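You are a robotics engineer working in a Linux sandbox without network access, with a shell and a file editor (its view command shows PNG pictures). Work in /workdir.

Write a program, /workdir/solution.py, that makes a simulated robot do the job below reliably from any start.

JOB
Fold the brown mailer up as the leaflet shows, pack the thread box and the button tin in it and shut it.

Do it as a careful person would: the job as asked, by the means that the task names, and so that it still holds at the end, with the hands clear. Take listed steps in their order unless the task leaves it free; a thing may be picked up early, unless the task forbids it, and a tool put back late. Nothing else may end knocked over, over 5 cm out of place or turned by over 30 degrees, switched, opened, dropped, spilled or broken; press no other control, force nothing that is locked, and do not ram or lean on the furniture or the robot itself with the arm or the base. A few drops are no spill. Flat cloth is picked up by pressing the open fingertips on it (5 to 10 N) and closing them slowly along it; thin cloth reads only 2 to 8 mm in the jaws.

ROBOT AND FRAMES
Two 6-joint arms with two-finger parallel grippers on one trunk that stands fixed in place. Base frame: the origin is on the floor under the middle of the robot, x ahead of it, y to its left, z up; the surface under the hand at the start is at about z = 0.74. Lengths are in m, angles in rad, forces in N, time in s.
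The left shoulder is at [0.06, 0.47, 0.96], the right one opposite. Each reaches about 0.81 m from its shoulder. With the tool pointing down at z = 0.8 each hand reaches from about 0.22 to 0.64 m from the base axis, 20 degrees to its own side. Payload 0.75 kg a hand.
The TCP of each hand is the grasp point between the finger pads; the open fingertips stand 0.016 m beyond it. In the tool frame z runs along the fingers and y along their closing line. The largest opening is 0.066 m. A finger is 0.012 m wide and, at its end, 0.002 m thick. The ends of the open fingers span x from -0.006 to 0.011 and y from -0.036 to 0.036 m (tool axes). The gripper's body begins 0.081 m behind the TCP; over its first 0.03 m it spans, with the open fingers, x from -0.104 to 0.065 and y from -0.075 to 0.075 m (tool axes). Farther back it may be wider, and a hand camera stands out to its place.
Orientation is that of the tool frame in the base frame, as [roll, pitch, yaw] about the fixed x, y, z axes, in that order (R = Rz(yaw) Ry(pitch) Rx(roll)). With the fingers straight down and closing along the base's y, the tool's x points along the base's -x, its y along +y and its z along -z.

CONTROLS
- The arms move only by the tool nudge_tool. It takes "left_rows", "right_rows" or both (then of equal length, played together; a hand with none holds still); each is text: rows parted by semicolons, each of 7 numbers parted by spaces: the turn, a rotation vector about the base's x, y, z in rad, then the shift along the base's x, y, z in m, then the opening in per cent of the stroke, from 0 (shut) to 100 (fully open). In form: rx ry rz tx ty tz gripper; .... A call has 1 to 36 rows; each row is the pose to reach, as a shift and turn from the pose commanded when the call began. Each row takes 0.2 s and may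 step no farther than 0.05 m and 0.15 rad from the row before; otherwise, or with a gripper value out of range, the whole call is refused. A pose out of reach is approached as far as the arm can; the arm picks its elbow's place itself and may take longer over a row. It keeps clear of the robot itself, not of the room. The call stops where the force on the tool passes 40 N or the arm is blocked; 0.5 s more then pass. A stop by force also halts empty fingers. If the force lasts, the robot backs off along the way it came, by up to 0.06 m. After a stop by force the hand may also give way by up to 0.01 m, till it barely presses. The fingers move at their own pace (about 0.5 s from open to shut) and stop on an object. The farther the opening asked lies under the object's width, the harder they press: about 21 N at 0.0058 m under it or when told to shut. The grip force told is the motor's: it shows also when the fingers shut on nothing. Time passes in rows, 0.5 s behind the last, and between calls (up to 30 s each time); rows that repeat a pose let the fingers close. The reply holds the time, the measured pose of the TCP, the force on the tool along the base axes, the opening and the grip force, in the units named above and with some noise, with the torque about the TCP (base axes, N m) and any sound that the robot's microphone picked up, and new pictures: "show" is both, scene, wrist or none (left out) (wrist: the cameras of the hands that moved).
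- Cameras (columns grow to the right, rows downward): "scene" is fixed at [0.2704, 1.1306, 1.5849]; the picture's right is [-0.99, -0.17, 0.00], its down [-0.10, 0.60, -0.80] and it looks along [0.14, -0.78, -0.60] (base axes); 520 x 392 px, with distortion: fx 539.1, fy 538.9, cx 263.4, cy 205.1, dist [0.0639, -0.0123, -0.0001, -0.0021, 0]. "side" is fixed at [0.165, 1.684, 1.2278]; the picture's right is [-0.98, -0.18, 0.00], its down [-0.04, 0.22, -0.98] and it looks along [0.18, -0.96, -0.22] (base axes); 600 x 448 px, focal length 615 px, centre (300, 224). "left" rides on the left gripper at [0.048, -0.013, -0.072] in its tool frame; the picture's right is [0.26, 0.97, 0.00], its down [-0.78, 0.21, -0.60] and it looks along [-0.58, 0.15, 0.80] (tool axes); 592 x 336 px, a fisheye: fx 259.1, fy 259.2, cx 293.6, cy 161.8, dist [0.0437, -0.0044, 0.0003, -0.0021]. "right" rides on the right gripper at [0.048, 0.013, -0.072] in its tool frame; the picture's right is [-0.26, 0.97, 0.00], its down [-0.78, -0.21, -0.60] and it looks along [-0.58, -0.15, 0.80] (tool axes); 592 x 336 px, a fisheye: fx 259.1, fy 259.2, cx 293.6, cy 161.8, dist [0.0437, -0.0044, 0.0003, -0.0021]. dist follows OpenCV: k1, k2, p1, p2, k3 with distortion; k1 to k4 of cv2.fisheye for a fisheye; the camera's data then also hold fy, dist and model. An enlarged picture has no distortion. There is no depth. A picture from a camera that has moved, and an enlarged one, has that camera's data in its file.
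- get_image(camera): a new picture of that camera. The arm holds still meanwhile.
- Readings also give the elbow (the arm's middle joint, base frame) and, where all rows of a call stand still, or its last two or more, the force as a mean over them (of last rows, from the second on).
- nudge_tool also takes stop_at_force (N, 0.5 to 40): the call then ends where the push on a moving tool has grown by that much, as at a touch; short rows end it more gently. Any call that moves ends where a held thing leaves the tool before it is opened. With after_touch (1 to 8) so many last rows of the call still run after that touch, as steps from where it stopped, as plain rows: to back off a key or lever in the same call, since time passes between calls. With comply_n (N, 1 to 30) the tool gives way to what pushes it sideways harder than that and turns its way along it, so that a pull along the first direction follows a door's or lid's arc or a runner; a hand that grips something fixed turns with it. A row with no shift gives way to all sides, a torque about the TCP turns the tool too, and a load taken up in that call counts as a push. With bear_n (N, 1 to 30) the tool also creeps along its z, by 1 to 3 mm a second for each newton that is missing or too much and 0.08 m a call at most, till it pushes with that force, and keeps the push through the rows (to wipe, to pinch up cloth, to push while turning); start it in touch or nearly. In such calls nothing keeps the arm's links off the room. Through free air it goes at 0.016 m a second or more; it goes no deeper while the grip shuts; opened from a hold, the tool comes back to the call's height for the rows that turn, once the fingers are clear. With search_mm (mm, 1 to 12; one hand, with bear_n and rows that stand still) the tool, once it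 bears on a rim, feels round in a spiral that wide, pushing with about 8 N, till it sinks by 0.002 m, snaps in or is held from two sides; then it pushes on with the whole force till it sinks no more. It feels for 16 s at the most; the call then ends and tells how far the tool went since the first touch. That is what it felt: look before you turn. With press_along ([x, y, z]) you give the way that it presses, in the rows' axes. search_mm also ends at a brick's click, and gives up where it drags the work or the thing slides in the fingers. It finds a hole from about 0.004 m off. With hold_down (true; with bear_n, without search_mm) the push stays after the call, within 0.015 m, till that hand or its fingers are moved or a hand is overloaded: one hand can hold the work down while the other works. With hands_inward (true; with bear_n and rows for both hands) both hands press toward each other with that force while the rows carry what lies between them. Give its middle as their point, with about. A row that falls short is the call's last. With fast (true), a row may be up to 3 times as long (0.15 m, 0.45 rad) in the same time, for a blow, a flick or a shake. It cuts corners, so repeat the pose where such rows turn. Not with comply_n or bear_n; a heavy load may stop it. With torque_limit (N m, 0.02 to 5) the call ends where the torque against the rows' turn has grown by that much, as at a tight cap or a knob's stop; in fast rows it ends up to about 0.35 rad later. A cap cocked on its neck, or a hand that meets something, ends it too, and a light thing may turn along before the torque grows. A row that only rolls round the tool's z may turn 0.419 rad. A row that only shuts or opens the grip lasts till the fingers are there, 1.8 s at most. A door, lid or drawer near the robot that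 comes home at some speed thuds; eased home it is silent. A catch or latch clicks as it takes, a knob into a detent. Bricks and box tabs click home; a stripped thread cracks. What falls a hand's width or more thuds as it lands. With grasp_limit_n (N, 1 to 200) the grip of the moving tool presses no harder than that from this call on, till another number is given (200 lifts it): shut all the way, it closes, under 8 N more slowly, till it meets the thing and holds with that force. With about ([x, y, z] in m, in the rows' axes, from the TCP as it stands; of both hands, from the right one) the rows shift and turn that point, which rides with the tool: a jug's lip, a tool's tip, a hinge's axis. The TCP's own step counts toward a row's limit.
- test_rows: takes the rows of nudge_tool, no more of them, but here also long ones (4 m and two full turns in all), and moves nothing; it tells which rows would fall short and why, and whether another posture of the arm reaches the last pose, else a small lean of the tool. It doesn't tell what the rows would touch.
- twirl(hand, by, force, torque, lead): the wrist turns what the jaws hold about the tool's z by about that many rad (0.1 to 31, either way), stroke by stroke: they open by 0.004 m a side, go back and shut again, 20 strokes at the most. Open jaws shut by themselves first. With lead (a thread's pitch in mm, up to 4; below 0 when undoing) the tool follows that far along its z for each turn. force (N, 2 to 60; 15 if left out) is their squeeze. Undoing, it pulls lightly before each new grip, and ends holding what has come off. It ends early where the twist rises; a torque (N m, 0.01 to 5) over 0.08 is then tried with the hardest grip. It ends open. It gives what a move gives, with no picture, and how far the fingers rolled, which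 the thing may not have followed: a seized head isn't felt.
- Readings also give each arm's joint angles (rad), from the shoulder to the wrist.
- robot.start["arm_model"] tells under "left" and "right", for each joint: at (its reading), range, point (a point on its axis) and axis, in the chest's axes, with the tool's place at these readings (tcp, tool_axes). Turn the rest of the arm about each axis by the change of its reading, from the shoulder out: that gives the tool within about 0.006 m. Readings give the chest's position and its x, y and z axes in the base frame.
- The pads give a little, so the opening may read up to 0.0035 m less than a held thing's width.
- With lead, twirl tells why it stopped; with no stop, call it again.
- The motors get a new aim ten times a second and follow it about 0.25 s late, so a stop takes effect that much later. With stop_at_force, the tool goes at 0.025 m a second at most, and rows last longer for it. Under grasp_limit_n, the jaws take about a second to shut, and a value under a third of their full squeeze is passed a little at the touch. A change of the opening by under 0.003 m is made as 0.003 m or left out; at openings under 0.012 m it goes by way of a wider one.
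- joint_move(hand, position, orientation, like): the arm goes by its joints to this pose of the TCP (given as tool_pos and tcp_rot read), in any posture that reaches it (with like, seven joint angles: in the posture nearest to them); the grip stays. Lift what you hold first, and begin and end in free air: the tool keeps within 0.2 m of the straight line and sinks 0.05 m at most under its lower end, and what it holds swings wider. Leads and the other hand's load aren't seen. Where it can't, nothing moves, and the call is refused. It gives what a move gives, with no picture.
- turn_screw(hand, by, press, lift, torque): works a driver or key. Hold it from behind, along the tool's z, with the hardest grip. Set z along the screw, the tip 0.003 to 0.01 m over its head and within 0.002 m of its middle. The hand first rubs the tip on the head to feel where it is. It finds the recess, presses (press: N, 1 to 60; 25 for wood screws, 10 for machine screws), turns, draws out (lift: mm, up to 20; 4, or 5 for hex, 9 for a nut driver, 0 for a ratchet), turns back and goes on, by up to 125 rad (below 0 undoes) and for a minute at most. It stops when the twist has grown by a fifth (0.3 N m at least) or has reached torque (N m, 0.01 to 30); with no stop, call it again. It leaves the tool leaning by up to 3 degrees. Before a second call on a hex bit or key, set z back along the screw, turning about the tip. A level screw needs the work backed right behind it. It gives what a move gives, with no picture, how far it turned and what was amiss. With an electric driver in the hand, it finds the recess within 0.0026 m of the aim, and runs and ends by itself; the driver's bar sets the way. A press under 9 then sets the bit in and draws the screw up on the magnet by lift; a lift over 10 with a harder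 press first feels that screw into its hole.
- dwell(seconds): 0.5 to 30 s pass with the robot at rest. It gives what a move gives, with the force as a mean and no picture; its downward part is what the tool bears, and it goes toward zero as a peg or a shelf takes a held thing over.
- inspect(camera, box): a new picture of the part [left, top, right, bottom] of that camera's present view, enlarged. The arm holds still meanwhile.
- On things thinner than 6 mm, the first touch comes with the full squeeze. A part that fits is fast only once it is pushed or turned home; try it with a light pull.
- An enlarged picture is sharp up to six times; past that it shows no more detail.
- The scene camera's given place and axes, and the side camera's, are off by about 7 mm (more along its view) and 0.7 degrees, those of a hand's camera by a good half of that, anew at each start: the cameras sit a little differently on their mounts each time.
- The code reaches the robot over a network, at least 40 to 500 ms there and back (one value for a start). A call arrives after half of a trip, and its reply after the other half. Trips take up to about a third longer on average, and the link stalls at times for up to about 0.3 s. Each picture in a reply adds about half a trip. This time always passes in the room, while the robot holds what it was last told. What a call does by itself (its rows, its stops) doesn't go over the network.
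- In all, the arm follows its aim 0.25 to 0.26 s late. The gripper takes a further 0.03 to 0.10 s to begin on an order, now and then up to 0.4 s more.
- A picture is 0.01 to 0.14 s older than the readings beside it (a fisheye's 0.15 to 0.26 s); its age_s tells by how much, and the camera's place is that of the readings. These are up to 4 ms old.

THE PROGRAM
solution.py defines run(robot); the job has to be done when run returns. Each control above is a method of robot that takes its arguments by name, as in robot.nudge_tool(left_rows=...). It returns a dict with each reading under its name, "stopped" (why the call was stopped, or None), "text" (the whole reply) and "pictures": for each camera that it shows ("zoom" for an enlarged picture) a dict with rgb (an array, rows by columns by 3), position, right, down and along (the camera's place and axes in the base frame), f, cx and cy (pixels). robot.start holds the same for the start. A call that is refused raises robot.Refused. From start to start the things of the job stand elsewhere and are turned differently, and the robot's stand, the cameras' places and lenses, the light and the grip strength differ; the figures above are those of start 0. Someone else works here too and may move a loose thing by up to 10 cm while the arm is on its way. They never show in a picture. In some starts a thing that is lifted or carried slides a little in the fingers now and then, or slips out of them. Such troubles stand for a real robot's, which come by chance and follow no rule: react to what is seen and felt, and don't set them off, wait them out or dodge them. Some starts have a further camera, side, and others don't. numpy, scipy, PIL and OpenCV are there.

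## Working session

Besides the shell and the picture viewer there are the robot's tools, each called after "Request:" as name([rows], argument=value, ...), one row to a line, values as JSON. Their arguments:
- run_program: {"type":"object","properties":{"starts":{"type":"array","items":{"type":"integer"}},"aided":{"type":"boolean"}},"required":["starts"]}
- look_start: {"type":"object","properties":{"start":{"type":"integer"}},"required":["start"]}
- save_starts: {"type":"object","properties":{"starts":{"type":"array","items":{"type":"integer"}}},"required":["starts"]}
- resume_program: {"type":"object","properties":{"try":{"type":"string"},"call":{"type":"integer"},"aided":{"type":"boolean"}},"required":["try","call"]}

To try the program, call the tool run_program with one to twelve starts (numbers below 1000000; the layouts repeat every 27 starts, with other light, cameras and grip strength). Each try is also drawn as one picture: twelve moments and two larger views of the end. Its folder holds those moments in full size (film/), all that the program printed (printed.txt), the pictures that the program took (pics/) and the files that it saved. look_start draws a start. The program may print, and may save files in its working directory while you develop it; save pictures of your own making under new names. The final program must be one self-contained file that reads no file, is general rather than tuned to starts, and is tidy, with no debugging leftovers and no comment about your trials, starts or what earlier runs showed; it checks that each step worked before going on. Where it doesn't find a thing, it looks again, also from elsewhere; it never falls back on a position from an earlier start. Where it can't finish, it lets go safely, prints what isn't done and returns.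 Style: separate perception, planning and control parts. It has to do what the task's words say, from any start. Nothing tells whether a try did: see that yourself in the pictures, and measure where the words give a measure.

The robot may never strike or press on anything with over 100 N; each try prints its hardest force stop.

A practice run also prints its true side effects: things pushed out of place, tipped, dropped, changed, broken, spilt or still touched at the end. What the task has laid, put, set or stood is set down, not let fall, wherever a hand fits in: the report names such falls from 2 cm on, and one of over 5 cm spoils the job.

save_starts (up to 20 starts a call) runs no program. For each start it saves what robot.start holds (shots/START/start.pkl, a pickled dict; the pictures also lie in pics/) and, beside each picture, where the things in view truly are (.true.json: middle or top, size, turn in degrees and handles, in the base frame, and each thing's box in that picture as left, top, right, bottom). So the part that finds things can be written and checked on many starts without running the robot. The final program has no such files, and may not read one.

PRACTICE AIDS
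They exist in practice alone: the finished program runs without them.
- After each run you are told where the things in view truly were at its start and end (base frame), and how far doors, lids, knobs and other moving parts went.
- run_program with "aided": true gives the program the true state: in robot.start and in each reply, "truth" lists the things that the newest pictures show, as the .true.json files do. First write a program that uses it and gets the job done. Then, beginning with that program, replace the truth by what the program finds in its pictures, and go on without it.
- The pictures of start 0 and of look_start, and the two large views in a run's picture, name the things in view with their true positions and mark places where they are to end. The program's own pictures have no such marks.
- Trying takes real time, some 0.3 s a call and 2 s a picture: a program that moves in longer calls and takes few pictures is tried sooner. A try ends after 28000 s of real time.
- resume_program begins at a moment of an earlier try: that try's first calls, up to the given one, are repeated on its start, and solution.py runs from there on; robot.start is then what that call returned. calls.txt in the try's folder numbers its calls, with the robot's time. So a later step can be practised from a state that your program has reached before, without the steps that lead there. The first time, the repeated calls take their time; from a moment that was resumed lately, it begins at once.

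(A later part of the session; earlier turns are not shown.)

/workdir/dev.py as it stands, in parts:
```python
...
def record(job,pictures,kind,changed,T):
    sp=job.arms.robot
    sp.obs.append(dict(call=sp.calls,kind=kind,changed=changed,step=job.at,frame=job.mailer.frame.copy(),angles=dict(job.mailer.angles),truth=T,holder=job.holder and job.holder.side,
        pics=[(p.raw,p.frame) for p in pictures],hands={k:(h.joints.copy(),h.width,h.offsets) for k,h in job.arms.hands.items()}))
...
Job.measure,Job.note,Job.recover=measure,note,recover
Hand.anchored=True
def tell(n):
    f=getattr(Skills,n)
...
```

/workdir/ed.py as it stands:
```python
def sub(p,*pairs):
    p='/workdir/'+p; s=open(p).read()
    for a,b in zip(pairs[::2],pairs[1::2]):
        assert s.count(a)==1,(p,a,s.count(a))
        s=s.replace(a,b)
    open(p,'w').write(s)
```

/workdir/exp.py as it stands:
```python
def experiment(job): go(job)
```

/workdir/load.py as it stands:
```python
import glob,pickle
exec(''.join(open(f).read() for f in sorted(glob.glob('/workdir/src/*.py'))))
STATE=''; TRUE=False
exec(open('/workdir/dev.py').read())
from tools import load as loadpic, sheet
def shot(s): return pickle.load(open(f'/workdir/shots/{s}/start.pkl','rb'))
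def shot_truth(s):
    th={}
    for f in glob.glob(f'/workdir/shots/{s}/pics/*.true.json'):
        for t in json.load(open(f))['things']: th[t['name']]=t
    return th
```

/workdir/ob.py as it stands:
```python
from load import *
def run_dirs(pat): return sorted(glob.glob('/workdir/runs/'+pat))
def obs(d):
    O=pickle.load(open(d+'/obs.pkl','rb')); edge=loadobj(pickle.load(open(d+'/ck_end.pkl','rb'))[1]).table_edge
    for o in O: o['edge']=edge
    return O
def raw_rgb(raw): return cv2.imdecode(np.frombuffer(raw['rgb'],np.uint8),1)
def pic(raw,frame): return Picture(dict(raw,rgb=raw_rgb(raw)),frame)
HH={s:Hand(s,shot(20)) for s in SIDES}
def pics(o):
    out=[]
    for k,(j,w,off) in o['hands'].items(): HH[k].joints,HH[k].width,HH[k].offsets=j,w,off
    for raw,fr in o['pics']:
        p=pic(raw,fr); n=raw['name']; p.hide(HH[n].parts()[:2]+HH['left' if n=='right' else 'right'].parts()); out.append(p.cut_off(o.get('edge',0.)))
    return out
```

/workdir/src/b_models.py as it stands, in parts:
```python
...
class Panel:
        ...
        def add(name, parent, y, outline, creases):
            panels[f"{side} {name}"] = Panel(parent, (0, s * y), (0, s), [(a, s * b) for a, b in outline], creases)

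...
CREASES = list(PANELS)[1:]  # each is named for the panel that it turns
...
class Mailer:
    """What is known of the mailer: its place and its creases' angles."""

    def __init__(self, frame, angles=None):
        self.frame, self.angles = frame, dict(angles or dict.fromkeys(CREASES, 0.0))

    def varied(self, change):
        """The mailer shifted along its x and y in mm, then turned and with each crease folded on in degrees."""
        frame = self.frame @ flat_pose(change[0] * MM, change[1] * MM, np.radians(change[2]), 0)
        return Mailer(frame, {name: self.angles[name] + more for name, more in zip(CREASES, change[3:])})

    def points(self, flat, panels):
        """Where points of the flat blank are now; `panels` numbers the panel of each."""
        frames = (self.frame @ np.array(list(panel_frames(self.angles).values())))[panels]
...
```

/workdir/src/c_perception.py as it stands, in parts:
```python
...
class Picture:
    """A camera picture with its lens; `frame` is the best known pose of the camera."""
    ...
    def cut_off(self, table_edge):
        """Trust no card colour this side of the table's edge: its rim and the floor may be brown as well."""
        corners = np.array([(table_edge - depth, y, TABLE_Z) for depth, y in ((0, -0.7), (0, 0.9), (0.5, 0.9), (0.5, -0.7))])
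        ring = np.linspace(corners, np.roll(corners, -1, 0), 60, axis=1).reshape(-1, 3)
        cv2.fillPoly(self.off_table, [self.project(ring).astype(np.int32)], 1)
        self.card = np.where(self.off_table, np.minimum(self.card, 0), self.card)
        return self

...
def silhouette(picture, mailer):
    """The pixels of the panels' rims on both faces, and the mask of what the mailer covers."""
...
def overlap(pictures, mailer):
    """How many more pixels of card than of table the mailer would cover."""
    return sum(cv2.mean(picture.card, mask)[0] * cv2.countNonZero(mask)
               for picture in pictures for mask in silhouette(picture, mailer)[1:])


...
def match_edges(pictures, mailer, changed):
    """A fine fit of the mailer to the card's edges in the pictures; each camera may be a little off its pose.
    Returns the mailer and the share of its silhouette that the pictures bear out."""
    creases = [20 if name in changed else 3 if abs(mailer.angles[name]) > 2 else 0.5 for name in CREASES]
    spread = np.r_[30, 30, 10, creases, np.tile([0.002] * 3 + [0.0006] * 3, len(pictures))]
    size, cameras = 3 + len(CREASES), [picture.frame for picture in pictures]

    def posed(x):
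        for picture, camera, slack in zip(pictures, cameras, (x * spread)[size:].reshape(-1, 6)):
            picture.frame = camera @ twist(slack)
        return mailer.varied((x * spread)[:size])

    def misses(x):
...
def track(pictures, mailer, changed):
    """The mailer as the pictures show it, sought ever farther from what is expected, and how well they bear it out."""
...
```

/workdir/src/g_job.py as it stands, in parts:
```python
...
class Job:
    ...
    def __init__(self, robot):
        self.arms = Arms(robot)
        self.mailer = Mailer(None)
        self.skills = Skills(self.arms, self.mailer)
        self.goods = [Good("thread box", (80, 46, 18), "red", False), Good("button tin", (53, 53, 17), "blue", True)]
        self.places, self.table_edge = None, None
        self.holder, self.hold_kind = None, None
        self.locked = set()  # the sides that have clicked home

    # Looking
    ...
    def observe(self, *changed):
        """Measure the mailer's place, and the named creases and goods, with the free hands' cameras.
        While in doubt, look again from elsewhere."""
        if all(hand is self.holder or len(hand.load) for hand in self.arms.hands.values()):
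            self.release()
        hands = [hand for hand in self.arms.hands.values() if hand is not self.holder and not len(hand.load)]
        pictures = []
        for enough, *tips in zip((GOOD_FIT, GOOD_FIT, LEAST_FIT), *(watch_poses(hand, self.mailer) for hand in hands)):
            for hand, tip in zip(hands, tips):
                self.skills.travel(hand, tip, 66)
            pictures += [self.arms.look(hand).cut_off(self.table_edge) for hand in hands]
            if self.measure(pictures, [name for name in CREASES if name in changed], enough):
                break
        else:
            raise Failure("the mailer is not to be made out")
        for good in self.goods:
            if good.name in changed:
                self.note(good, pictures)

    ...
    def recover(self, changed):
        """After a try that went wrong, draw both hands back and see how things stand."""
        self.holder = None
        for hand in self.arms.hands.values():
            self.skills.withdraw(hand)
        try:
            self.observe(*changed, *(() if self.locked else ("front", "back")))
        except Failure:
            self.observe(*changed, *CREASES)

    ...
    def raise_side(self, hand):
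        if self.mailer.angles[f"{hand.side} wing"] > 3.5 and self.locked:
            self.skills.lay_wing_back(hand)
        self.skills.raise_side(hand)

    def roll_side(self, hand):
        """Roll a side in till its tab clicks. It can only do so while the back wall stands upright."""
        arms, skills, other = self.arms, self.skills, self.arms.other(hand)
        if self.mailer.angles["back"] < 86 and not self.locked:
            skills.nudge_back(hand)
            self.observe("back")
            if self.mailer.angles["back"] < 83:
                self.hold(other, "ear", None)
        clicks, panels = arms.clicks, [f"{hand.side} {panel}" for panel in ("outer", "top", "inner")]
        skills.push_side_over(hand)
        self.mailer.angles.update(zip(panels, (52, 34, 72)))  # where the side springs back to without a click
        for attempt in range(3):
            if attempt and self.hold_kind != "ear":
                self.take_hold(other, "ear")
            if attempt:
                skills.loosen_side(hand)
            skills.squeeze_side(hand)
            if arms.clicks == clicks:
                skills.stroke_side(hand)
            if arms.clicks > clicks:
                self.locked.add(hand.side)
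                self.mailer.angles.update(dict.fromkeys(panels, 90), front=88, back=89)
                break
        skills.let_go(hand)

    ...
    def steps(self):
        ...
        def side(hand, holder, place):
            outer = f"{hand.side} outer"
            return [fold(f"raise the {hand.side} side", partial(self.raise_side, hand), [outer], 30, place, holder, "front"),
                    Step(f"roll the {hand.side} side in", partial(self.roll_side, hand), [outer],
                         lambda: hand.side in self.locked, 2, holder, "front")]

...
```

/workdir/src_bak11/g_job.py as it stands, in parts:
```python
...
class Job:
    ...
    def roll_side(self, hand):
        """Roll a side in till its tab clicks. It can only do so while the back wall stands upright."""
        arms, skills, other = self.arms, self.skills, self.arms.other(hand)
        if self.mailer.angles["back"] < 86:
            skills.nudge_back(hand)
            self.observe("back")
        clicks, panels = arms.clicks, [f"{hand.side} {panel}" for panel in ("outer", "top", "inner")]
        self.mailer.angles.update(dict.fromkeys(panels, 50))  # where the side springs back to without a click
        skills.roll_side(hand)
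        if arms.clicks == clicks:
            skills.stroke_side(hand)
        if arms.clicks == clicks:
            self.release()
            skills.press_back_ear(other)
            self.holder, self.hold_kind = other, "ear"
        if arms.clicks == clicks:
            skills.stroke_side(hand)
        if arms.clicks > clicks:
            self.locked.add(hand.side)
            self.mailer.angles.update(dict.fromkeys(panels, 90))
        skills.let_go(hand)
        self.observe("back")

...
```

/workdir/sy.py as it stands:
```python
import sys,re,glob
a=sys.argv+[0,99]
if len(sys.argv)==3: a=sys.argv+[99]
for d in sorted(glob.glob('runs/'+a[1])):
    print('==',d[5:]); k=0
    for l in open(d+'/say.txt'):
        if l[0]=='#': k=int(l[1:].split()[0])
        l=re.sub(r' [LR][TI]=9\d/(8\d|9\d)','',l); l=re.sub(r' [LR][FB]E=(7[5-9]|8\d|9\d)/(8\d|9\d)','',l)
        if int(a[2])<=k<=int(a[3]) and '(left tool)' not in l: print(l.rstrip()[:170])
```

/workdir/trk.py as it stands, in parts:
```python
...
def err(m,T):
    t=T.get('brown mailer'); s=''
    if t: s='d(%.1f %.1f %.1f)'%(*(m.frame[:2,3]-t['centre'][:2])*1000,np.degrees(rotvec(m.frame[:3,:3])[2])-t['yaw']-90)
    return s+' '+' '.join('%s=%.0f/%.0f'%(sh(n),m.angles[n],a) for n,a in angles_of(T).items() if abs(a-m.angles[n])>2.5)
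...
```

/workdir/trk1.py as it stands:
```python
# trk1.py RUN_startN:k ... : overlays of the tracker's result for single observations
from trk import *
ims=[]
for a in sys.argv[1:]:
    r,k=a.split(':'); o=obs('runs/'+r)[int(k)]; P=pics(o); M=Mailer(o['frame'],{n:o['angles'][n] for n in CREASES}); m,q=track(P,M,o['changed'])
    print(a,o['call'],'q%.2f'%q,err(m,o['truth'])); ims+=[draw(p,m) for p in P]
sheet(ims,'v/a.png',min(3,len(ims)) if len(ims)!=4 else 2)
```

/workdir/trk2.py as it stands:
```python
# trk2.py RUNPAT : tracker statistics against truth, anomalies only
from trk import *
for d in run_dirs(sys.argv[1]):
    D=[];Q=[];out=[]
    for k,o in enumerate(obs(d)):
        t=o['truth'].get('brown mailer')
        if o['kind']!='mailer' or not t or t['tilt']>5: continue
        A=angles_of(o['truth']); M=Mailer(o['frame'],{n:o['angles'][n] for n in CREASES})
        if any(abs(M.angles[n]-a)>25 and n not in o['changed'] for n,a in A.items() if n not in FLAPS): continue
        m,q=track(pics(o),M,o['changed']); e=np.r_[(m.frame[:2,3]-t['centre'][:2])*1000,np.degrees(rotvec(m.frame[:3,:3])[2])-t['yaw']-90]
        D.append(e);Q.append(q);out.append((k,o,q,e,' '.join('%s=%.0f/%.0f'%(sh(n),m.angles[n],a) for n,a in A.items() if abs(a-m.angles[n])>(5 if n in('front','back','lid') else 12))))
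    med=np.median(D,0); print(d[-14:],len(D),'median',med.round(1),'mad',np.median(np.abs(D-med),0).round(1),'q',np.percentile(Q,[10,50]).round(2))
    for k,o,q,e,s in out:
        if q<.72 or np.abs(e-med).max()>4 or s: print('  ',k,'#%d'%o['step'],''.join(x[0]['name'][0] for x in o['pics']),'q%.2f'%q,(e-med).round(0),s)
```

Request:
resume_program(try="064_start34", call=177, aided=true)

```text
start 34: the program ran to its end; ended at 1076 s after 321 calls; force stops 0; side effects: none; picture: runs/067_start34/film.png
truly, at the start (base frame, m): brown mailer middle [0.328, 0.25, 0.741], turned -79.0 degrees; thread box middle [0.426, -0.107, 0.753], turned 51.0 degrees; brown mailer inside top [0.332, 0.251, 0.743], turned -79.0 degrees; button tin middle [0.496, -0.156, 0.752], turned 65.0 degrees; brown mailer left back ear middle [0.386, 0.371, 0.741], turned to 0.0 degrees (shut 90.0, open 0.0); brown mailer right inner wall middle [0.363, 0.071, 0.741], turned to -0.0 degrees (shut 90.0, open 0.0); brown mailer left lid wing middle [0.468, 0.377, 0.741], turned to 0.0 degrees (shut 90.0, open 0.0); brown mailer left outer wall middle [0.306, 0.366, 0.741], turned to -0.0 degrees (shut 90.0, open 0.0); brown mailer right wall top middle [0.357, 0.102, 0.741], turned to -0.0 degrees (shut 90.0, open 0.0); brown mailer left wall top middle [0.3, 0.398, 0.741], turned to -0.0 degrees (shut 90.0, open 0.0); brown mailer back wall middle [0.408, 0.266, 0.741], turned to -0.0 degrees (shut 90.0, open 0.0); goods tray middle [0.459, -0.13, 0.746], turned 55.0 degrees; brown mailer left inner wall middle [0.294, 0.43, 0.741], turned to -0.0 degrees (shut 90.0, open 0.0); brown mailer lid middle [0.486, 0.281, 0.741], turned to -0.0 degrees (shut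 90.0, open 0.0); brown mailer right outer wall middle [0.351, 0.134, 0.741], turned to -0.0 degrees (shut 90.0, open 0.0); brown mailer right front ear middle [0.271, 0.13, 0.741], turned to -0.0 degrees (shut 90.0, open 0.0)
truly, at the end (base frame, m): brown mailer middle [0.355, 0.093, 0.741], turned -87.0 degrees; thread box middle [0.358, 0.137, 0.752], turned 169.0 degrees; brown mailer inside top [0.359, 0.093, 0.743], turned -87.0 degrees; button tin middle [0.355, 0.072, 0.751], turned 69.0 degrees; brown mailer left wall top middle [0.351, 0.178, 0.801], turned to 83.1 degrees (shut 90.0, open 0.0); brown mailer left outer wall middle [0.351, 0.181, 0.771], turned to 89.6 degrees (shut 90.0, open 0.0); brown mailer left lid wing middle [0.352, 0.17, 0.777], turned to 89.0 degrees (shut 90.0, open 0.0); brown mailer left inner wall middle [0.351, 0.174, 0.773], turned to 96.1 degrees (shut 90.0, open 0.0); brown mailer left front ear middle [0.321, 0.176, 0.77], turned to 89.4 degrees (shut 90.0, open 0.0); brown mailer left back ear middle [0.379, 0.179, 0.769], turned to 89.5 degrees (shut 90.0, open 0.0); brown mailer lid middle [0.355, 0.093, 0.798], turned to 91.4 degrees (shut 90.0, open 0.0); brown mailer back wall middle [0.405, 0.095, 0.771], turned to 91.3 degrees (shut 90.0, open 0.0); brown mailer front wall middle [0.303, 0.09, 0.771], turned to 89.1 degrees (shut 90.0, open 0.0); brown mailer tuck flap middle [0.306, 0.09, 0.77], turned to 88.2 degrees (shut 90.0, open 0.0); goods tray middle [0.459, -0.13, 0.746], turned 55.0 degrees; yellow t-shirt middle [0.633, -0.351, 0.772], its own corners (two of the hem, then the upper outer ends) [[0.554, -0.355, 0.741], [0.626, -0.347, 0.741], [0.682, -0.449, 0.741], [0.578, -0.274, 0.741]], the middle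 of its top edge [0.717, -0.373, 0.745], 21% lying open
truly, parts that move: brown mailer left back ear turns from 90 (shut) to 0 (open) degrees: 0 at the start, -64.5 to 155.8 on the way, 89.5 at the end; brown mailer right inner wall turns from 90 (shut) to 0 (open) degrees: -0 at the start, -0 to 114.4 on the way, 97.8 at the end; brown mailer left lid wing turns from 90 (shut) to 0 (open) degrees: 0 at the start, -3.4 to 148.8 on the way, 89 at the end; brown mailer left outer wall turns from 90 (shut) to 0 (open) degrees: -0 at the start, -0 to 90.5 on the way, 89.6 at the end; brown mailer right wall top turns from 90 (shut) to 0 (open) degrees: -0 at the start, -0 to 98.2 on the way, 81.5 at the end; brown mailer left wall top turns from 90 (shut) to 0 (open) degrees: -0 at the start, -0.2 to 98.1 on the way, 83.1 at the end; brown mailer back wall turns from 90 (shut) to 0 (open) degrees: -0 at the start, -0 to 158.2 on the way, 91.3 at the end; brown mailer left inner wall turns from 90 (shut) to 0 (open) degrees: -0 at the start, -0.1 to 111.8 on the way, 96.1 at the end
step 20 DONE
```

```bash
cd /workdir && python sy.py 067_start34 | cut -c1-130
```

```text
== 067_start34
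#4 [177] t360 fold the left back ear in
 O[183] q0.97 (325 205 y9) d(-2 -1 -0)  front=70/?
 O[193] q1.00 (355 213 y0) d(-3 -1 -1)
 O[202] q0.94 (355 213 y1) d(-2 -1 -0)  back=79/79 RBE=-24/-34
#5 [202] t416 fold the left front ear in
 O[211] q0.96 (356 212 y0) d(-2 -1 -1)  back=79/79 RBE=-24/-34
#6 [211] t445 fold the right back ear in
 O[218] q0.98 (356 211 y1) d(-2 -2 -0)  RBE=-23/-34
 O[227] q0.98 (352 216 y-0) d(-4 -1 -0)
 O[237] q0.94 (354 218 y0) d(-2 -1 0)  back=79/80
#7 [237] t491 fold the right front ear in
 O[246] q0.96 (352 218 y0) d(-3 -1 0)  back=79/80
#8 [246] t518 raise the right side
 O[259] q0.97 (356 217 y0) d(-2 -3 0)  RO=50/?
#9 [259] t542 roll the right side in
 O[264] q0.95 (354 94 y-1) d(-0 -1 0)
 O[271] q0.99 (352 95 y-1) d(-2 -1 1)  back=93/93
  > stroke_side [276]
  [280] heard click
 O[285] q0.98 (352 99 y-1) d(-2 -3 0)  RO=97/?
#10 [285] t604 raise the left side
 O[292] q0.96 (352 98 y0) d(-2 -2 0)  RO=89/90
 O[302] q0.90 (359 92 y-2) d(-3 -1 -1) t3 RO=85/90
  > lay_wing_back [302]
 O[323] q0.84 (356 91 y-1) d(-5 -2 0)  LO=49/?
#11 [323] t668 roll the left side in
  > stroke_side [328]
  [332] heard click
 O[337] q0.84 (357 88 y-1) d(-5 -2 -0)  LO=95/?
#12 [337] t703 pack the thread box
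 O[344] q0.93 (360 88 y-1) d(-2 -2 -0)  LO=91/90
 G[347] thread box q0.86 uv(73 -195) z753 t0 d(3 -1 0)
 O[358] q0.95 (349 215 y-0) d(-3 -3 1)
 G[360] thread box q1.05 uv(79 -323) z753 t0 d(1 -1 -0)
 O[375] q0.94 (360 97 y1) d(-3 -2 -0)
 O[388] q0.96 (361 97 y1) d(-2 -2 -0)
 G[388] thread box q1.09 uv(-3 -24) z752 t0 d(-4 -4 0)
#13 [388] t805 make room for the button tin
 O[396] q0.97 (360 91 y3) d(-1 -2 0)
 G[396] thread box q1.08 uv(6 48) z752 t0 d(-0 -1 1)
#14 [396] t830 pack the button tin
 G[399] button tin q0.99 uv(124 -254) z752 t0 d(2 -1 0)
 G[401] button tin q1.02 uv(123 -254) z752 t0 d(1 -1 0)
 O[410] q0.97 (357 92 y3) d(-4 -1 -0)
 O[424] q0.96 (359 91 y3) d(-2 -2 -0)
 G[424] button tin q0.63 uv(-3 -30) z751 t0 d(-4 -13 0)
#15 [424] t880 fold the left wing in
 O[430] q0.93 (358 91 y2) d(-3 -2 -1)
 O[445] q0.95 (359 88 y2) d(-1 -3 -0)  LW=90/88
#16 [445] t935 fold the tuck flap in
 O[453] q0.92 (360 87 y3) d(-2 -1 0)
 O[464] q0.98 (357 89 y4) d(-3 -1 1)  tuck=62/63
#17 [464] t979 fold the right wing in
 O[477] q0.98 (357 87 y2) d(-1 -2 0)  RO=89/90 RW=86/88
#18 [477] t1017 shut the lid
 O[490] q0.97 (353 92 y3) d(-2 -1 0)  lid=85/? RT=87/82
#19 [490] t1059 press the lid home
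```

```bash
cd /workdir && python trk1.py 067_start34:$(python -c "
from ob import *
print(len(obs('runs/067_start34'))-1)")
```

```text
067_start34:35 490 q0.97 d(-2.1 -1.1 0.1) LT=88/83 LI=90/96 LBE=94/90 RT=87/82 RI=90/98 RFE=83/89
```

View /workdir/v/a.png

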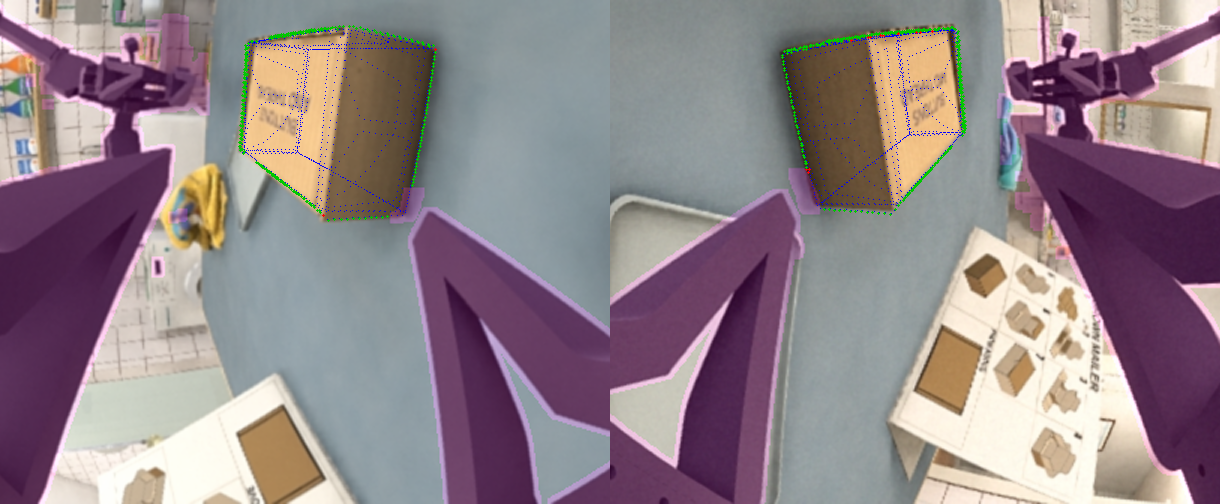

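```bash
cd /workdir && python - <<'E'
from ed import sub
sub('src/b_models.py',
'''    """What is known of the mailer: its place and its creases' angles."""

    def __init__(self, frame, angles=None):
        self.frame, self.angles = frame, dict(angles or dict.fromkeys(CREASES, 0.0))
''','''    """What is known of the mailer: its place, its creases' angles and which of these can no longer change."""

    def __init__(self, frame, angles=None, fixed=()):
        self.frame, self.angles, self.fixed = frame, dict(angles or dict.fromkeys(CREASES, 0.0)), set(fixed)

    def lock(self, side):
        """A side has clicked home, which also holds its ears and both walls."""
        panels = {"outer": 90, "top": 84, "inner": 96, "front ear": 90, "back ear": 90}
        held = {"front": 89, "back": 90, **{f"{side} {panel}": angle for panel, angle in panels.items()}}
        self.angles.update(held)
        self.fixed.update(held)
''',
'for name, more in zip(CREASES, change[3:])})','for name, more in zip(CREASES, change[3:])}, self.fixed)')
sub('src/c_perception.py',
'''    creases = [20 if name in changed else 3 if abs(mailer.angles[name]) > 2 else 0.5 for name in CREASES]
''','''    creases = [20 if name in changed else 0.2 if name in mailer.fixed else 3 if abs(mailer.angles[name]) > 2 else 0.5
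               for name in CREASES]
''')
sub('src/g_job.py',
'''        self.locked = set()  # the sides that have clicked home
''','',
'[name for name in CREASES if name in changed], enough)','[name for name in CREASES if name in set(changed) - self.mailer.fixed], enough)',
'''self.observe(*changed, *(() if self.locked else ("front", "back")))''','''self.observe(*changed, "front", "back")''',
'> 3.5 and self.locked:','> 3.5 and "back" in self.mailer.fixed:',
'''if self.mailer.angles["back"] < 86 and not self.locked:''','''if self.mailer.angles["back"] < 86:''',
'''                self.locked.add(hand.side)
                self.mailer.angles.update(dict.fromkeys(panels, 90), front=88, back=89)
''','''                self.mailer.lock(hand.side)
''',
'lambda: hand.side in self.locked, 2','lambda: outer in self.mailer.fixed, 2')
sub('dev.py',"Hand.anchored=True\n","Hand.anchored=True; Mailer.fixed=set()\n","angles=dict(job.mailer.angles),truth=T","angles=dict(job.mailer.angles),fixed=set(job.mailer.fixed),truth=T")
for f in ('trk.py','trk1.py','trk2.py'): sub(f,"{n:o['angles'][n] for n in CREASES})","{n:o['angles'][n] for n in CREASES},o.get('fixed',()))")
E
cat > t_tmp.py <<'E'
from trk import *
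o=obs('runs/067_start34')[-1]
for lid in (90,75):
    M=Mailer(o['frame'],o['angles']); M.lock('left'); M.lock('right'); M.angles['lid']=lid; P=pics(o)
    m,q=track(P,M,['lid']); print(q,m.angles['lid'],err(m,o['truth']))
for lid in (90,87,84,81,78):
    m.angles['lid']=lid; print(lid,round(overlap(P,m)),match_edges(P,m,[])[1])
E
python t_tmp.py; python build.py exp.py
```

```text
0.958029197080292 110.19627151423877 d(-1.8 -1.1 -0.1) 
0.9616613418530351 86.06856620429511 d(-1.8 -1.1 -0.1) 
90 23891 0.9756468797564688
87 23880 0.9757207890743551
84 23724 0.9770642201834863
81 23426 0.974124809741248
78 23028 0.9724770642201835
```

```bash
cd /workdir && cat > t_tmp.py <<'E'
from trk import *
import ob
o=obs('runs/067_start34')[-1]
M=Mailer(o['frame'],o['angles']); M.lock('left'); M.lock('right'); m,q=track(pics(o),M,['lid']); rgb0=ob.raw_rgb
for true in (86,83,80,70,55):
    P=pics(o); m.angles['lid']=90; base=[silhouette(p,m)[1] for p in P]; m.angles['lid']=true; Q=[]
    for p,b,(raw,fr) in zip(P,base,o['pics']):
        im=rgb0(raw).copy(); im[(silhouette(p,m)[1]>cv2.erode(b,np.ones((3,3))))&(cv2.dilate((silhouette(p,m)[1]>b).astype(np.uint8),np.ones((3,3)))>0)]=(215,175,125); n=Picture(dict(raw,rgb=im),fr); n.hidden=p.hidden; n.card*=1-n.hidden; Q.append(n.cut_off(o['edge']))
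    r,q=track(Q,M,['lid']); print(true,'%.1f q%.2f'%(r.angles['lid'],q))
E
python t_tmp.py
```

```text
86 84.5 q0.95
83 81.2 q0.91
80 78.6 q0.91
70 68.7 q0.80
55 53.6 q0.83
```

Request:
run_program(starts=[2,4,5,6,9,10,11,13,14,15], aided=true)

```text
start 2: the program ran to its end; ended at 821 s after 430 calls; force stops 0; side effects: none; picture: runs/068_start2/film.png
truly, at the start (base frame, m): brown mailer middle [0.368, 0.034, 0.741], turned -104.0 degrees; thread box middle [0.501, -0.337, 0.753], turned -111.0 degrees; brown mailer inside top [0.372, 0.033, 0.743], turned -104.0 degrees; button tin middle [0.419, -0.312, 0.752], turned -97.0 degrees; brown mailer front wall middle [0.29, 0.053, 0.741], turned to 0.0 degrees (shut 90.0, open 0.0); brown mailer left front ear middle [0.316, 0.157, 0.741], turned to -0.0 degrees (shut 90.0, open 0.0); brown mailer left outer wall middle [0.396, 0.149, 0.741], turned to -0.0 degrees (shut 90.0, open 0.0); brown mailer back wall middle [0.447, 0.015, 0.741], turned to -0.0 degrees (shut 90.0, open 0.0); brown mailer left wall top middle [0.404, 0.181, 0.741], turned to -0.0 degrees (shut 90.0, open 0.0); brown mailer left back ear middle [0.471, 0.12, 0.741], turned to 0.0 degrees (shut 90.0, open 0.0); brown mailer right front ear middle [0.265, -0.051, 0.741], turned to -0.0 degrees (shut 90.0, open 0.0); brown mailer right outer wall middle [0.34, -0.081, 0.741], turned to -0.0 degrees (shut 90.0, open 0.0); goods tray middle [0.462, -0.325, 0.746], turned -107.0 degrees; brown mailer left inner wall middle [0.411, 0.212, 0.741], turned to -0.0 degrees (shut 90.0, open 0.0); brown mailer right back ear middle [0.42, -0.089, 0.741], turned to 0.0 degrees (shut 90.0, open 0.0); brown mailer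 right inner wall middle [0.324, -0.143, 0.741], turned to -0.0 degrees (shut 90.0, open 0.0)
truly, at the end (base frame, m): brown mailer middle [0.405, 0.229, 0.742], turned -108.0 degrees; thread box middle [0.501, -0.337, 0.753], turned -111.0 degrees; brown mailer inside top [0.409, 0.228, 0.743], turned -108.0 degrees; button tin middle [0.419, -0.312, 0.752], turned -97.0 degrees; brown mailer left wall top middle [0.45, 0.373, 0.742], turned to -0.0 degrees (shut 90.0, open 0.0); brown mailer left outer wall middle [0.441, 0.342, 0.742], turned to 0.0 degrees (shut 90.0, open 0.0); brown mailer left inner wall middle [0.46, 0.403, 0.742], turned to -0.0 degrees (shut 90.0, open 0.0); brown mailer left front ear middle [0.361, 0.355, 0.742], turned to 0.0 degrees (shut 90.0, open 0.0); brown mailer right inner wall middle [0.35, 0.055, 0.742], turned to -0.0 degrees (shut 90.0, open 0.0); brown mailer right wall top middle [0.359, 0.085, 0.742], turned to -0.0 degrees (shut 90.0, open 0.0); brown mailer left back ear middle [0.513, 0.307, 0.742], turned to 0.0 degrees (shut 90.0, open 0.0); brown mailer right outer wall middle [0.369, 0.116, 0.742], turned to 0.0 degrees (shut 90.0, open 0.0); brown mailer front wall middle [0.328, 0.253, 0.742], turned to 0.0 degrees (shut 90.0, open 0.0); brown mailer right back ear middle [0.448, 0.103, 0.742], turned to 0.0 degrees (shut 90.0, open 0.0); brown mailer right front ear middle [0.297, 0.151, 0.742], turned to 0.0 degrees (shut 90.0, open 0.0); brown mailer back wall middle [0.482, 0.205, 0.742], turned to 0.0 degrees (shut 90.0, open 0.0)
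truly, parts that move: brown mailer front wall turns from 90 (shut) to 0 (open) degrees: 0 at the start, 0 to 0 on the way, 0 at the end; brown mailer left front ear turns from 90 (shut) to 0 (open) degrees: -0 at the start, -0 to -0 on the way, 0 at the end; brown mailer left outer wall turns from 90 (shut) to 0 (open) degrees: -0 at the start, -0 to -0 on the way, 0 at the end; brown mailer back wall turns from 90 (shut) to 0 (open) degrees: -0 at the start, -0 to -0 on the way, 0 at the end; brown mailer left wall top turns from 90 (shut) to 0 (open) degrees: -0 at the start, -0 to -0 on the way, -0 at the end; brown mailer left back ear turns from 90 (shut) to 0 (open) degrees: 0 at the start, 0 to 0 on the way, 0 at the end; brown mailer right front ear turns from 90 (shut) to 0 (open) degrees: -0 at the start, -0 to -0 on the way, 0 at the end; brown mailer right outer wall turns from 90 (shut) to 0 (open) degrees: -0 at the start, -0 to -0 on the way, 0 at the end
step 0 FAILURE Failure the mailer does not stay in its place experiment:2120 go:2112 carry_out:1964

start 4: the program ran to its end; ended at 668 s after 389 calls; force stops 1, the hardest at 40 N; side effects: none; picture: runs/068_start4/film.png
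truly, at the start (base frame, m): brown mailer middle [0.24, 0.123, 0.741], turned -111.0 degrees; thread box middle [0.361, -0.181, 0.753], turned -95.0 degrees; brown mailer inside top [0.244, 0.122, 0.743], turned -111.0 degrees; button tin middle [0.276, -0.179, 0.752], turned -81.0 degrees; goods tray middle [0.321, -0.181, 0.746], turned -91.0 degrees; brown mailer left back ear middle [0.352, 0.196, 0.741], turned to 0.0 degrees (shut 90.0, open 0.0); brown mailer left lid wing middle [0.425, 0.159, 0.741], turned to 0.0 degrees (shut 90.0, open 0.0); brown mailer back wall middle [0.316, 0.095, 0.741], turned to -0.0 degrees (shut 90.0, open 0.0); brown mailer left outer wall middle [0.281, 0.234, 0.741], turned to -0.0 degrees (shut 90.0, open 0.0); brown mailer right lid wing middle [0.356, -0.025, 0.741], turned to 0.0 degrees (shut 90.0, open 0.0); brown mailer lid middle [0.39, 0.067, 0.741], turned to -0.0 degrees (shut 90.0, open 0.0); brown mailer left wall top middle [0.293, 0.264, 0.741], turned to -0.0 degrees (shut 90.0, open 0.0); brown mailer left inner wall middle [0.304, 0.294, 0.741], turned to -0.0 degrees (shut 90.0, open 0.0); brown mailer tuck flap middle [0.461, 0.04, 0.741], turned to -0.0 degrees (shut 90.0, open 0.0); brown mailer right back ear middle [0.277, -0.005, 0.741], turned to 0.0 degrees (shut 90.0, open 0.0); brown mailer left front ear middle [0.203, 0.252, 0.741], turned to -0.0 degrees (shut 90.0, open 0.0)
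truly, at the end (base frame, m): brown mailer middle [0.353, 0.227, 0.741], turned -105.0 degrees; thread box middle [0.361, -0.181, 0.753], turned -95.0 degrees; brown mailer inside top [0.357, 0.226, 0.743], turned -105.0 degrees; button tin middle [0.276, -0.179, 0.752], turned -81.0 degrees; brown mailer left wall top middle [0.392, 0.373, 0.742], turned to -0.0 degrees (shut 90.0, open 0.0); brown mailer left outer wall middle [0.384, 0.341, 0.742], turned to 0.0 degrees (shut 90.0, open 0.0); brown mailer right back ear middle [0.402, 0.102, 0.742], turned to 0.1 degrees (shut 90.0, open 0.0); brown mailer right outer wall middle [0.322, 0.113, 0.742], turned to 0.0 degrees (shut 90.0, open 0.0); brown mailer left inner wall middle [0.401, 0.403, 0.742], turned to -0.0 degrees (shut 90.0, open 0.0); brown mailer right wall top middle [0.314, 0.081, 0.742], turned to -0.0 degrees (shut 90.0, open 0.0); brown mailer left front ear middle [0.304, 0.351, 0.742], turned to 0.0 degrees (shut 90.0, open 0.0); brown mailer right inner wall middle [0.305, 0.05, 0.742], turned to -0.0 degrees (shut 90.0, open 0.0); brown mailer left back ear middle [0.458, 0.31, 0.742], turned to 0.0 degrees (shut 90.0, open 0.0); brown mailer right lid wing middle [0.482, 0.09, 0.742], turned to 0.0 degrees (shut 90.0, open 0.0); brown mailer right front ear middle [0.248, 0.144, 0.742], turned to 0.1 degrees (shut 90.0, open 0.0); brown mailer back wall middle [0.431, 0.206, 0.741], turned to -0.0 degrees (shut 90.0, open 0.0)
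truly, parts that move: brown mailer left back ear turns from 90 (shut) to 0 (open) degrees: 0 at the start, 0 to 0 on the way, 0 at the end; brown mailer left lid wing turns from 90 (shut) to 0 (open) degrees: 0 at the start, 0 to 0 on the way, 0 at the end; brown mailer back wall turns from 90 (shut) to 0 (open) degrees: -0 at the start, -0 to -0 on the way, -0 at the end; brown mailer left outer wall turns from 90 (shut) to 0 (open) degrees: -0 at the start, -0 to -0 on the way, 0 at the end; brown mailer right lid wing turns from 90 (shut) to 0 (open) degrees: 0 at the start, 0 to 0 on the way, 0 at the end; brown mailer lid turns from 90 (shut) to 0 (open) degrees: -0 at the start, -0 to -0 on the way, 0 at the end; brown mailer left wall top turns from 90 (shut) to 0 (open) degrees: -0 at the start, -0 to -0 on the way, -0 at the end; brown mailer left inner wall turns from 90 (shut) to 0 (open) degrees: -0 at the start, -0 to -0 on the way, -0 at the end
step 0 FAILURE Failure the mailer does not stay in its place experiment:2120 go:2112 carry_out:1964

start 5: the program ran to its end; ended at 986 s after 493 calls; force stops 0; side effects: none; picture: runs/068_start5/film.png
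truly, at the start (base frame, m): brown mailer middle [0.3, 0.077, 0.741], turned -78.0 degrees; thread box middle [0.407, -0.258, 0.753], turned -83.0 degrees; brown mailer inside top [0.304, 0.078, 0.743], turned -78.0 degrees; button tin middle [0.323, -0.274, 0.752], turned -69.0 degrees; brown mailer back wall middle [0.379, 0.095, 0.741], turned to -0.0 degrees (shut 90.0, open 0.0); brown mailer lid middle [0.456, 0.112, 0.741], turned to -0.0 degrees (shut 90.0, open 0.0); brown mailer left back ear middle [0.354, 0.199, 0.741], turned to 0.0 degrees (shut 90.0, open 0.0); brown mailer left lid wing middle [0.435, 0.208, 0.741], turned to 0.0 degrees (shut 90.0, open 0.0); brown mailer tuck flap middle [0.53, 0.128, 0.741], turned to -0.0 degrees (shut 90.0, open 0.0); goods tray middle [0.367, -0.265, 0.746], turned -79.0 degrees; brown mailer right lid wing middle [0.478, 0.016, 0.741], turned to 0.0 degrees (shut 90.0, open 0.0); brown mailer left outer wall middle [0.274, 0.193, 0.741], turned to -0.0 degrees (shut 90.0, open 0.0); brown mailer right back ear middle [0.401, -0.01, 0.741], turned to 0.0 degrees (shut 90.0, open 0.0); brown mailer left wall top middle [0.267, 0.225, 0.741], turned to -0.0 degrees (shut 90.0, open 0.0); brown mailer right outer wall middle [0.325, -0.038, 0.741], turned to -0.0 degrees (shut 90.0, open 0.0); brown mailer left inner wall middle [0.26, 0.256, 0.741], turned to -0.0 degrees (shut 90.0, open 0.0)
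truly, at the end (base frame, m): brown mailer middle [0.349, 0.097, 0.741], turned -92.0 degrees; thread box middle [0.357, 0.142, 0.752], turned 169.0 degrees; brown mailer inside top [0.353, 0.097, 0.743], turned -92.0 degrees; button tin middle [0.35, 0.077, 0.751], turned 74.0 degrees; brown mailer left wall top middle [0.352, 0.182, 0.801], turned to 83.9 degrees (shut 90.0, open 0.0); goods tray middle [0.369, -0.267, 0.746], turned -80.0 degrees; brown mailer left outer wall middle [0.352, 0.185, 0.771], turned to 89.6 degrees (shut 90.0, open 0.0); brown mailer left lid wing middle [0.353, 0.174, 0.777], turned to 89.0 degrees (shut 90.0, open 0.0); brown mailer left inner wall middle [0.352, 0.178, 0.773], turned to 95.4 degrees (shut 90.0, open 0.0); brown mailer left front ear middle [0.323, 0.183, 0.77], turned to 89.4 degrees (shut 90.0, open 0.0); brown mailer left back ear middle [0.38, 0.181, 0.769], turned to 89.5 degrees (shut 90.0, open 0.0); brown mailer lid middle [0.349, 0.097, 0.798], turned to 91.4 degrees (shut 90.0, open 0.0); brown mailer front wall middle [0.297, 0.099, 0.771], turned to 89.1 degrees (shut 90.0, open 0.0); brown mailer tuck flap middle [0.3, 0.098, 0.77], turned to 88.2 degrees (shut 90.0, open 0.0); brown mailer back wall middle [0.4, 0.095, 0.771], turned to 91.3 degrees (shut 90.0, open 0.0); brown mailer right wall top middle [0.346, 0.012, 0.801], turned to 82.5 degrees (shut 90.0, open 0.0)
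truly, parts that move: brown mailer back wall turns from 90 (shut) to 0 (open) degrees: -0 at the start, -0 to 149.1 on the way, 91.3 at the end; brown mailer lid turns from 90 (shut) to 0 (open) degrees: -0 at the start, -2.5 to 91.4 on the way, 91.4 at the end; brown mailer left back ear turns from 90 (shut) to 0 (open) degrees: 0 at the start, -30.9 to 157.3 on the way, 89.5 at the end; brown mailer left lid wing turns from 90 (shut) to 0 (open) degrees: 0 at the start, -1.5 to 149.1 on the way, 89 at the end; brown mailer tuck flap turns from 90 (shut) to 0 (open) degrees: -0 at the start, -0 to 120.4 on the way, 88.2 at the end; brown mailer right lid wing turns from 90 (shut) to 0 (open) degrees: 0 at the start, -10.2 to 150 on the way, 89 at the end; brown mailer left outer wall turns from 90 (shut) to 0 (open) degrees: -0 at the start, -0 to 90.5 on the way, 89.6 at the end; brown mailer right back ear turns from 90 (shut) to 0 (open) degrees: 0 at the start, -30.9 to 154.9 on the way, 89.5 at the end
step 20 DONE

start 6: the program ran to its end; ended at 902 s after 435 calls; force stops 0; side effects: none; picture: runs/068_start6/film.png
truly, at the start (base frame, m): brown mailer middle [0.298, 0.063, 0.741], turned -105.0 degrees; thread box middle [0.328, -0.286, 0.753], turned 20.0 degrees; brown mailer inside top [0.302, 0.062, 0.743], turned -105.0 degrees; button tin middle [0.363, -0.364, 0.752], turned 34.0 degrees; goods tray middle [0.344, -0.323, 0.746], turned 24.0 degrees; brown mailer right outer wall middle [0.267, -0.051, 0.741], turned to -0.0 degrees (shut 90.0, open 0.0); brown mailer front wall middle [0.22, 0.084, 0.741], turned to 0.0 degrees (shut 90.0, open 0.0); brown mailer back wall middle [0.377, 0.042, 0.741], turned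 to -0.0 degrees (shut 90.0, open 0.0); brown mailer right front ear middle [0.193, -0.02, 0.741], turned to -0.0 degrees (shut 90.0, open 0.0); brown mailer right back ear middle [0.347, -0.062, 0.741], turned to 0.0 degrees (shut 90.0, open 0.0); brown mailer right wall top middle [0.259, -0.083, 0.741], turned to -0.0 degrees (shut 90.0, open 0.0); brown mailer right inner wall middle [0.25, -0.114, 0.741], turned to -0.0 degrees (shut 90.0, open 0.0); brown mailer left outer wall middle [0.329, 0.177, 0.741], turned to -0.0 degrees (shut 90.0, open 0.0); brown mailer left front ear middle [0.249, 0.187, 0.741], turned to -0.0 degrees (shut 90.0, open 0.0); brown mailer left back ear middle [0.403, 0.146, 0.741], turned to 0.0 degrees (shut 90.0, open 0.0); brown mailer lid middle [0.453, 0.021, 0.741], turned to -0.0 degrees (shut 90.0, open 0.0)
truly, at the end (base frame, m): brown mailer middle [0.354, 0.226, 0.741], turned -106.0 degrees; thread box middle [0.328, -0.286, 0.753], turned 20.0 degrees; brown mailer inside top [0.358, 0.225, 0.743], turned -106.0 degrees; button tin middle [0.363, -0.364, 0.752], turned 34.0 degrees; brown mailer left wall top middle [0.395, 0.371, 0.742], turned to -0.0 degrees (shut 90.0, open 0.0); brown mailer left outer wall middle [0.386, 0.339, 0.742], turned to 0.0 degrees (shut 90.0, open 0.0); brown mailer right back ear middle [0.402, 0.101, 0.742], turned to 0.0 degrees (shut 90.0, open 0.0); brown mailer left inner wall middle [0.403, 0.402, 0.742], turned to -0.0 degrees (shut 90.0, open 0.0); brown mailer right outer wall middle [0.322, 0.112, 0.742], turned to 0.0 degrees (shut 90.0, open 0.0); brown mailer right wall top middle [0.314, 0.08, 0.742], turned to -0.0 degrees (shut 90.0, open 0.0); brown mailer left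 front ear middle [0.307, 0.351, 0.742], turned to 0.0 degrees (shut 90.0, open 0.0); brown mailer right inner wall middle [0.305, 0.05, 0.742], turned to -0.0 degrees (shut 90.0, open 0.0); brown mailer left back ear middle [0.46, 0.308, 0.742], turned to 0.0 degrees (shut 90.0, open 0.0); brown mailer right lid wing middle [0.482, 0.088, 0.742], turned to 0.0 degrees (shut 90.0, open 0.0); brown mailer right front ear middle [0.249, 0.144, 0.742], turned to 0.0 degrees (shut 90.0, open 0.0); brown mailer back wall middle [0.432, 0.204, 0.742], turned to 0.0 degrees (shut 90.0, open 0.0)
truly, parts that move: brown mailer right outer wall turns from 90 (shut) to 0 (open) degrees: -0 at the start, -0 to -0 on the way, 0 at the end; brown mailer front wall turns from 90 (shut) to 0 (open) degrees: 0 at the start, 0 to 0.1 on the way, 0.1 at the end; brown mailer back wall turns from 90 (shut) to 0 (open) degrees: -0 at the start, -0 to -0 on the way, 0 at the end; brown mailer right front ear turns from 90 (shut) to 0 (open) degrees: -0 at the start, -0 to -0 on the way, 0 at the end; brown mailer right back ear turns from 90 (shut) to 0 (open) degrees: 0 at the start, 0 to 0 on the way, 0 at the end; brown mailer right wall top turns from 90 (shut) to 0 (open) degrees: -0 at the start, -0 to -0 on the way, -0 at the end; brown mailer right inner wall turns from 90 (shut) to 0 (open) degrees: -0 at the start, -0 to -0 on the way, -0 at the end; brown mailer left outer wall turns from 90 (shut) to 0 (open) degrees: -0 at the start, -0 to -0 on the way, 0 at the end
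step 0 FAILURE Failure the mailer does not stay in its place experiment:2120 go:2112 carry_out:1964

start 9: the program ran to its end; ended at 873 s after 439 calls; force stops 0; side effects: none; picture: runs/068_start9/film.png
truly, at the start (base frame, m): brown mailer middle [0.309, 0.093, 0.741], turned -107.0 degrees; thread box middle [0.452, -0.267, 0.753], turned -15.0 degrees; brown mailer inside top [0.312, 0.091, 0.743], turned -107.0 degrees; button tin middle [0.437, -0.351, 0.752], turned -1.0 degrees; brown mailer back wall middle [0.386, 0.069, 0.741], turned to -0.0 degrees (shut 90.0, open 0.0); goods tray middle [0.445, -0.306, 0.746], turned -11.0 degrees; brown mailer left outer wall middle [0.343, 0.205, 0.741], turned to -0.0 degrees (shut 90.0, open 0.0); brown mailer front wall middle [0.231, 0.116, 0.741], turned to 0.0 degrees (shut 90.0, open 0.0); brown mailer left back ear middle [0.416, 0.172, 0.741], turned to 0.0 degrees (shut 90.0, open 0.0); brown mailer right back ear middle [0.353, -0.034, 0.741], turned to 0.0 degrees (shut 90.0, open 0.0); brown mailer right outer wall middle [0.274, -0.02, 0.741], turned to -0.0 degrees (shut 90.0, open 0.0); brown mailer left wall top middle [0.353, 0.237, 0.741], turned to -0.0 degrees (shut 90.0, open 0.0); brown mailer lid middle [0.462, 0.045, 0.741], turned to -0.0 degrees (shut 90.0, open 0.0); brown mailer left front ear middle [0.264, 0.219, 0.741], turned to -0.0 degrees (shut 90.0, open 0.0); brown mailer left lid wing middle [0.491, 0.139, 0.741], turned to 0.0 degrees (shut 90.0, open 0.0); brown mailer right front ear middle [0.201, 0.013, 0.741], turned to -0.0 degrees (shut 90.0, open 0.0)
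truly, at the end (base frame, m): brown mailer middle [0.35, 0.233, 0.742], turned -108.0 degrees; thread box middle [0.452, -0.267, 0.753], turned -15.0 degrees; brown mailer inside top [0.354, 0.232, 0.743], turned -108.0 degrees; button tin middle [0.437, -0.351, 0.752], turned -1.0 degrees; brown mailer left wall top middle [0.396, 0.377, 0.742], turned to -0.0 degrees (shut 90.0, open 0.0); brown mailer right back ear middle [0.393, 0.106, 0.742], turned to 0.0 degrees (shut 90.0, open 0.0); brown mailer left outer wall middle [0.386, 0.345, 0.742], turned to 0.0 degrees (shut 90.0, open 0.0); brown mailer left inner wall middle [0.406, 0.407, 0.742], turned to -0.0 degrees (shut 90.0, open 0.0); brown mailer right outer wall middle [0.314, 0.121, 0.742], turned to 0.0 degrees (shut 90.0, open 0.0); brown mailer left front ear middle [0.307, 0.359, 0.742], turned to 0.0 degrees (shut 90.0, open 0.0); brown mailer right wall top middle [0.304, 0.089, 0.742], turned to -0.0 degrees (shut 90.0, open 0.0); brown mailer right inner wall middle [0.294, 0.059, 0.742], turned to -0.0 degrees (shut 90.0, open 0.0); brown mailer right lid wing middle [0.473, 0.09, 0.742], turned to 0.0 degrees (shut 90.0, open 0.0); brown mailer left back ear middle [0.458, 0.311, 0.742], turned to 0.0 degrees (shut 90.0, open 0.0); brown mailer back wall middle [0.427, 0.208, 0.742], turned to -0.0 degrees (shut 90.0, open 0.0); brown mailer right front ear middle [0.241, 0.155, 0.742], turned to 0.0 degrees (shut 90.0, open 0.0)
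truly, parts that move: brown mailer back wall turns from 90 (shut) to 0 (open) degrees: -0 at the start, -0 to -0 on the way, -0 at the end; brown mailer left outer wall turns from 90 (shut) to 0 (open) degrees: -0 at the start, -0 to -0 on the way, 0 at the end; brown mailer front wall turns from 90 (shut) to 0 (open) degrees: 0 at the start, 0 to 0 on the way, 0 at the end; brown mailer left back ear turns from 90 (shut) to 0 (open) degrees: 0 at the start, 0 to 0 on the way, 0 at the end; brown mailer right back ear turns from 90 (shut) to 0 (open) degrees: 0 at the start, 0 to 0 on the way, 0 at the end; brown mailer right outer wall turns from 90 (shut) to 0 (open) degrees: -0 at the start, -0 to -0 on the way, 0 at the end; brown mailer left wall top turns from 90 (shut) to 0 (open) degrees: -0 at the start, -0 to -0 on the way, -0 at the end; brown mailer lid turns from 90 (shut) to 0 (open) degrees: -0 at the start, -0 to -0 on the way, -0 at the end
step 0 FAILURE Failure the mailer does not stay in its place experiment:2120 go:2112 carry_out:1964

start 10: the program ran to its end; ended at 727 s after 394 calls; force stops 1, the hardest at 40 N; side effects: none; picture: runs/068_start10/film.png
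truly, at the start (base frame, m): brown mailer middle [0.298, 0.212, 0.741], turned -72.0 degrees; thread box middle [0.484, -0.131, 0.753], turned -102.0 degrees; brown mailer inside top [0.301, 0.214, 0.743], turned -72.0 degrees; button tin middle [0.4, -0.12, 0.752], turned -88.0 degrees; brown mailer back wall middle [0.375, 0.238, 0.741], turned to -0.0 degrees (shut 90.0, open 0.0); brown mailer right back ear middle [0.407, 0.136, 0.741], turned to 0.0 degrees (shut 90.0, open 0.0); brown mailer right outer wall middle [0.335, 0.1, 0.741], turned to -0.0 degrees (shut 90.0, open 0.0); brown mailer lid middle [0.45, 0.263, 0.741], turned to -0.0 degrees (shut 90.0, open 0.0); brown mailer right lid wing middle [0.481, 0.17, 0.741], turned to 0.0 degrees (shut 90.0, open 0.0); brown mailer left back ear middle [0.339, 0.34, 0.741], turned to 0.0 degrees (shut 90.0, open 0.0); brown mailer right wall top middle [0.345, 0.069, 0.741], turned to -0.0 degrees (shut 90.0, open 0.0); brown mailer front wall middle [0.221, 0.187, 0.741], turned to 0.0 degrees (shut 90.0, open 0.0); brown mailer left outer wall middle [0.26, 0.324, 0.741], turned to -0.0 degrees (shut 90.0, open 0.0); brown mailer right front ear middle [0.256, 0.085, 0.741], turned to -0.0 degrees (shut 90.0, open 0.0); brown mailer left lid wing middle [0.419, 0.357, 0.741], turned to 0.0 degrees (shut 90.0, open 0.0); brown mailer right inner wall middle [0.355, 0.039, 0.741], turned to -0.0 degrees (shut 90.0, open 0.0)
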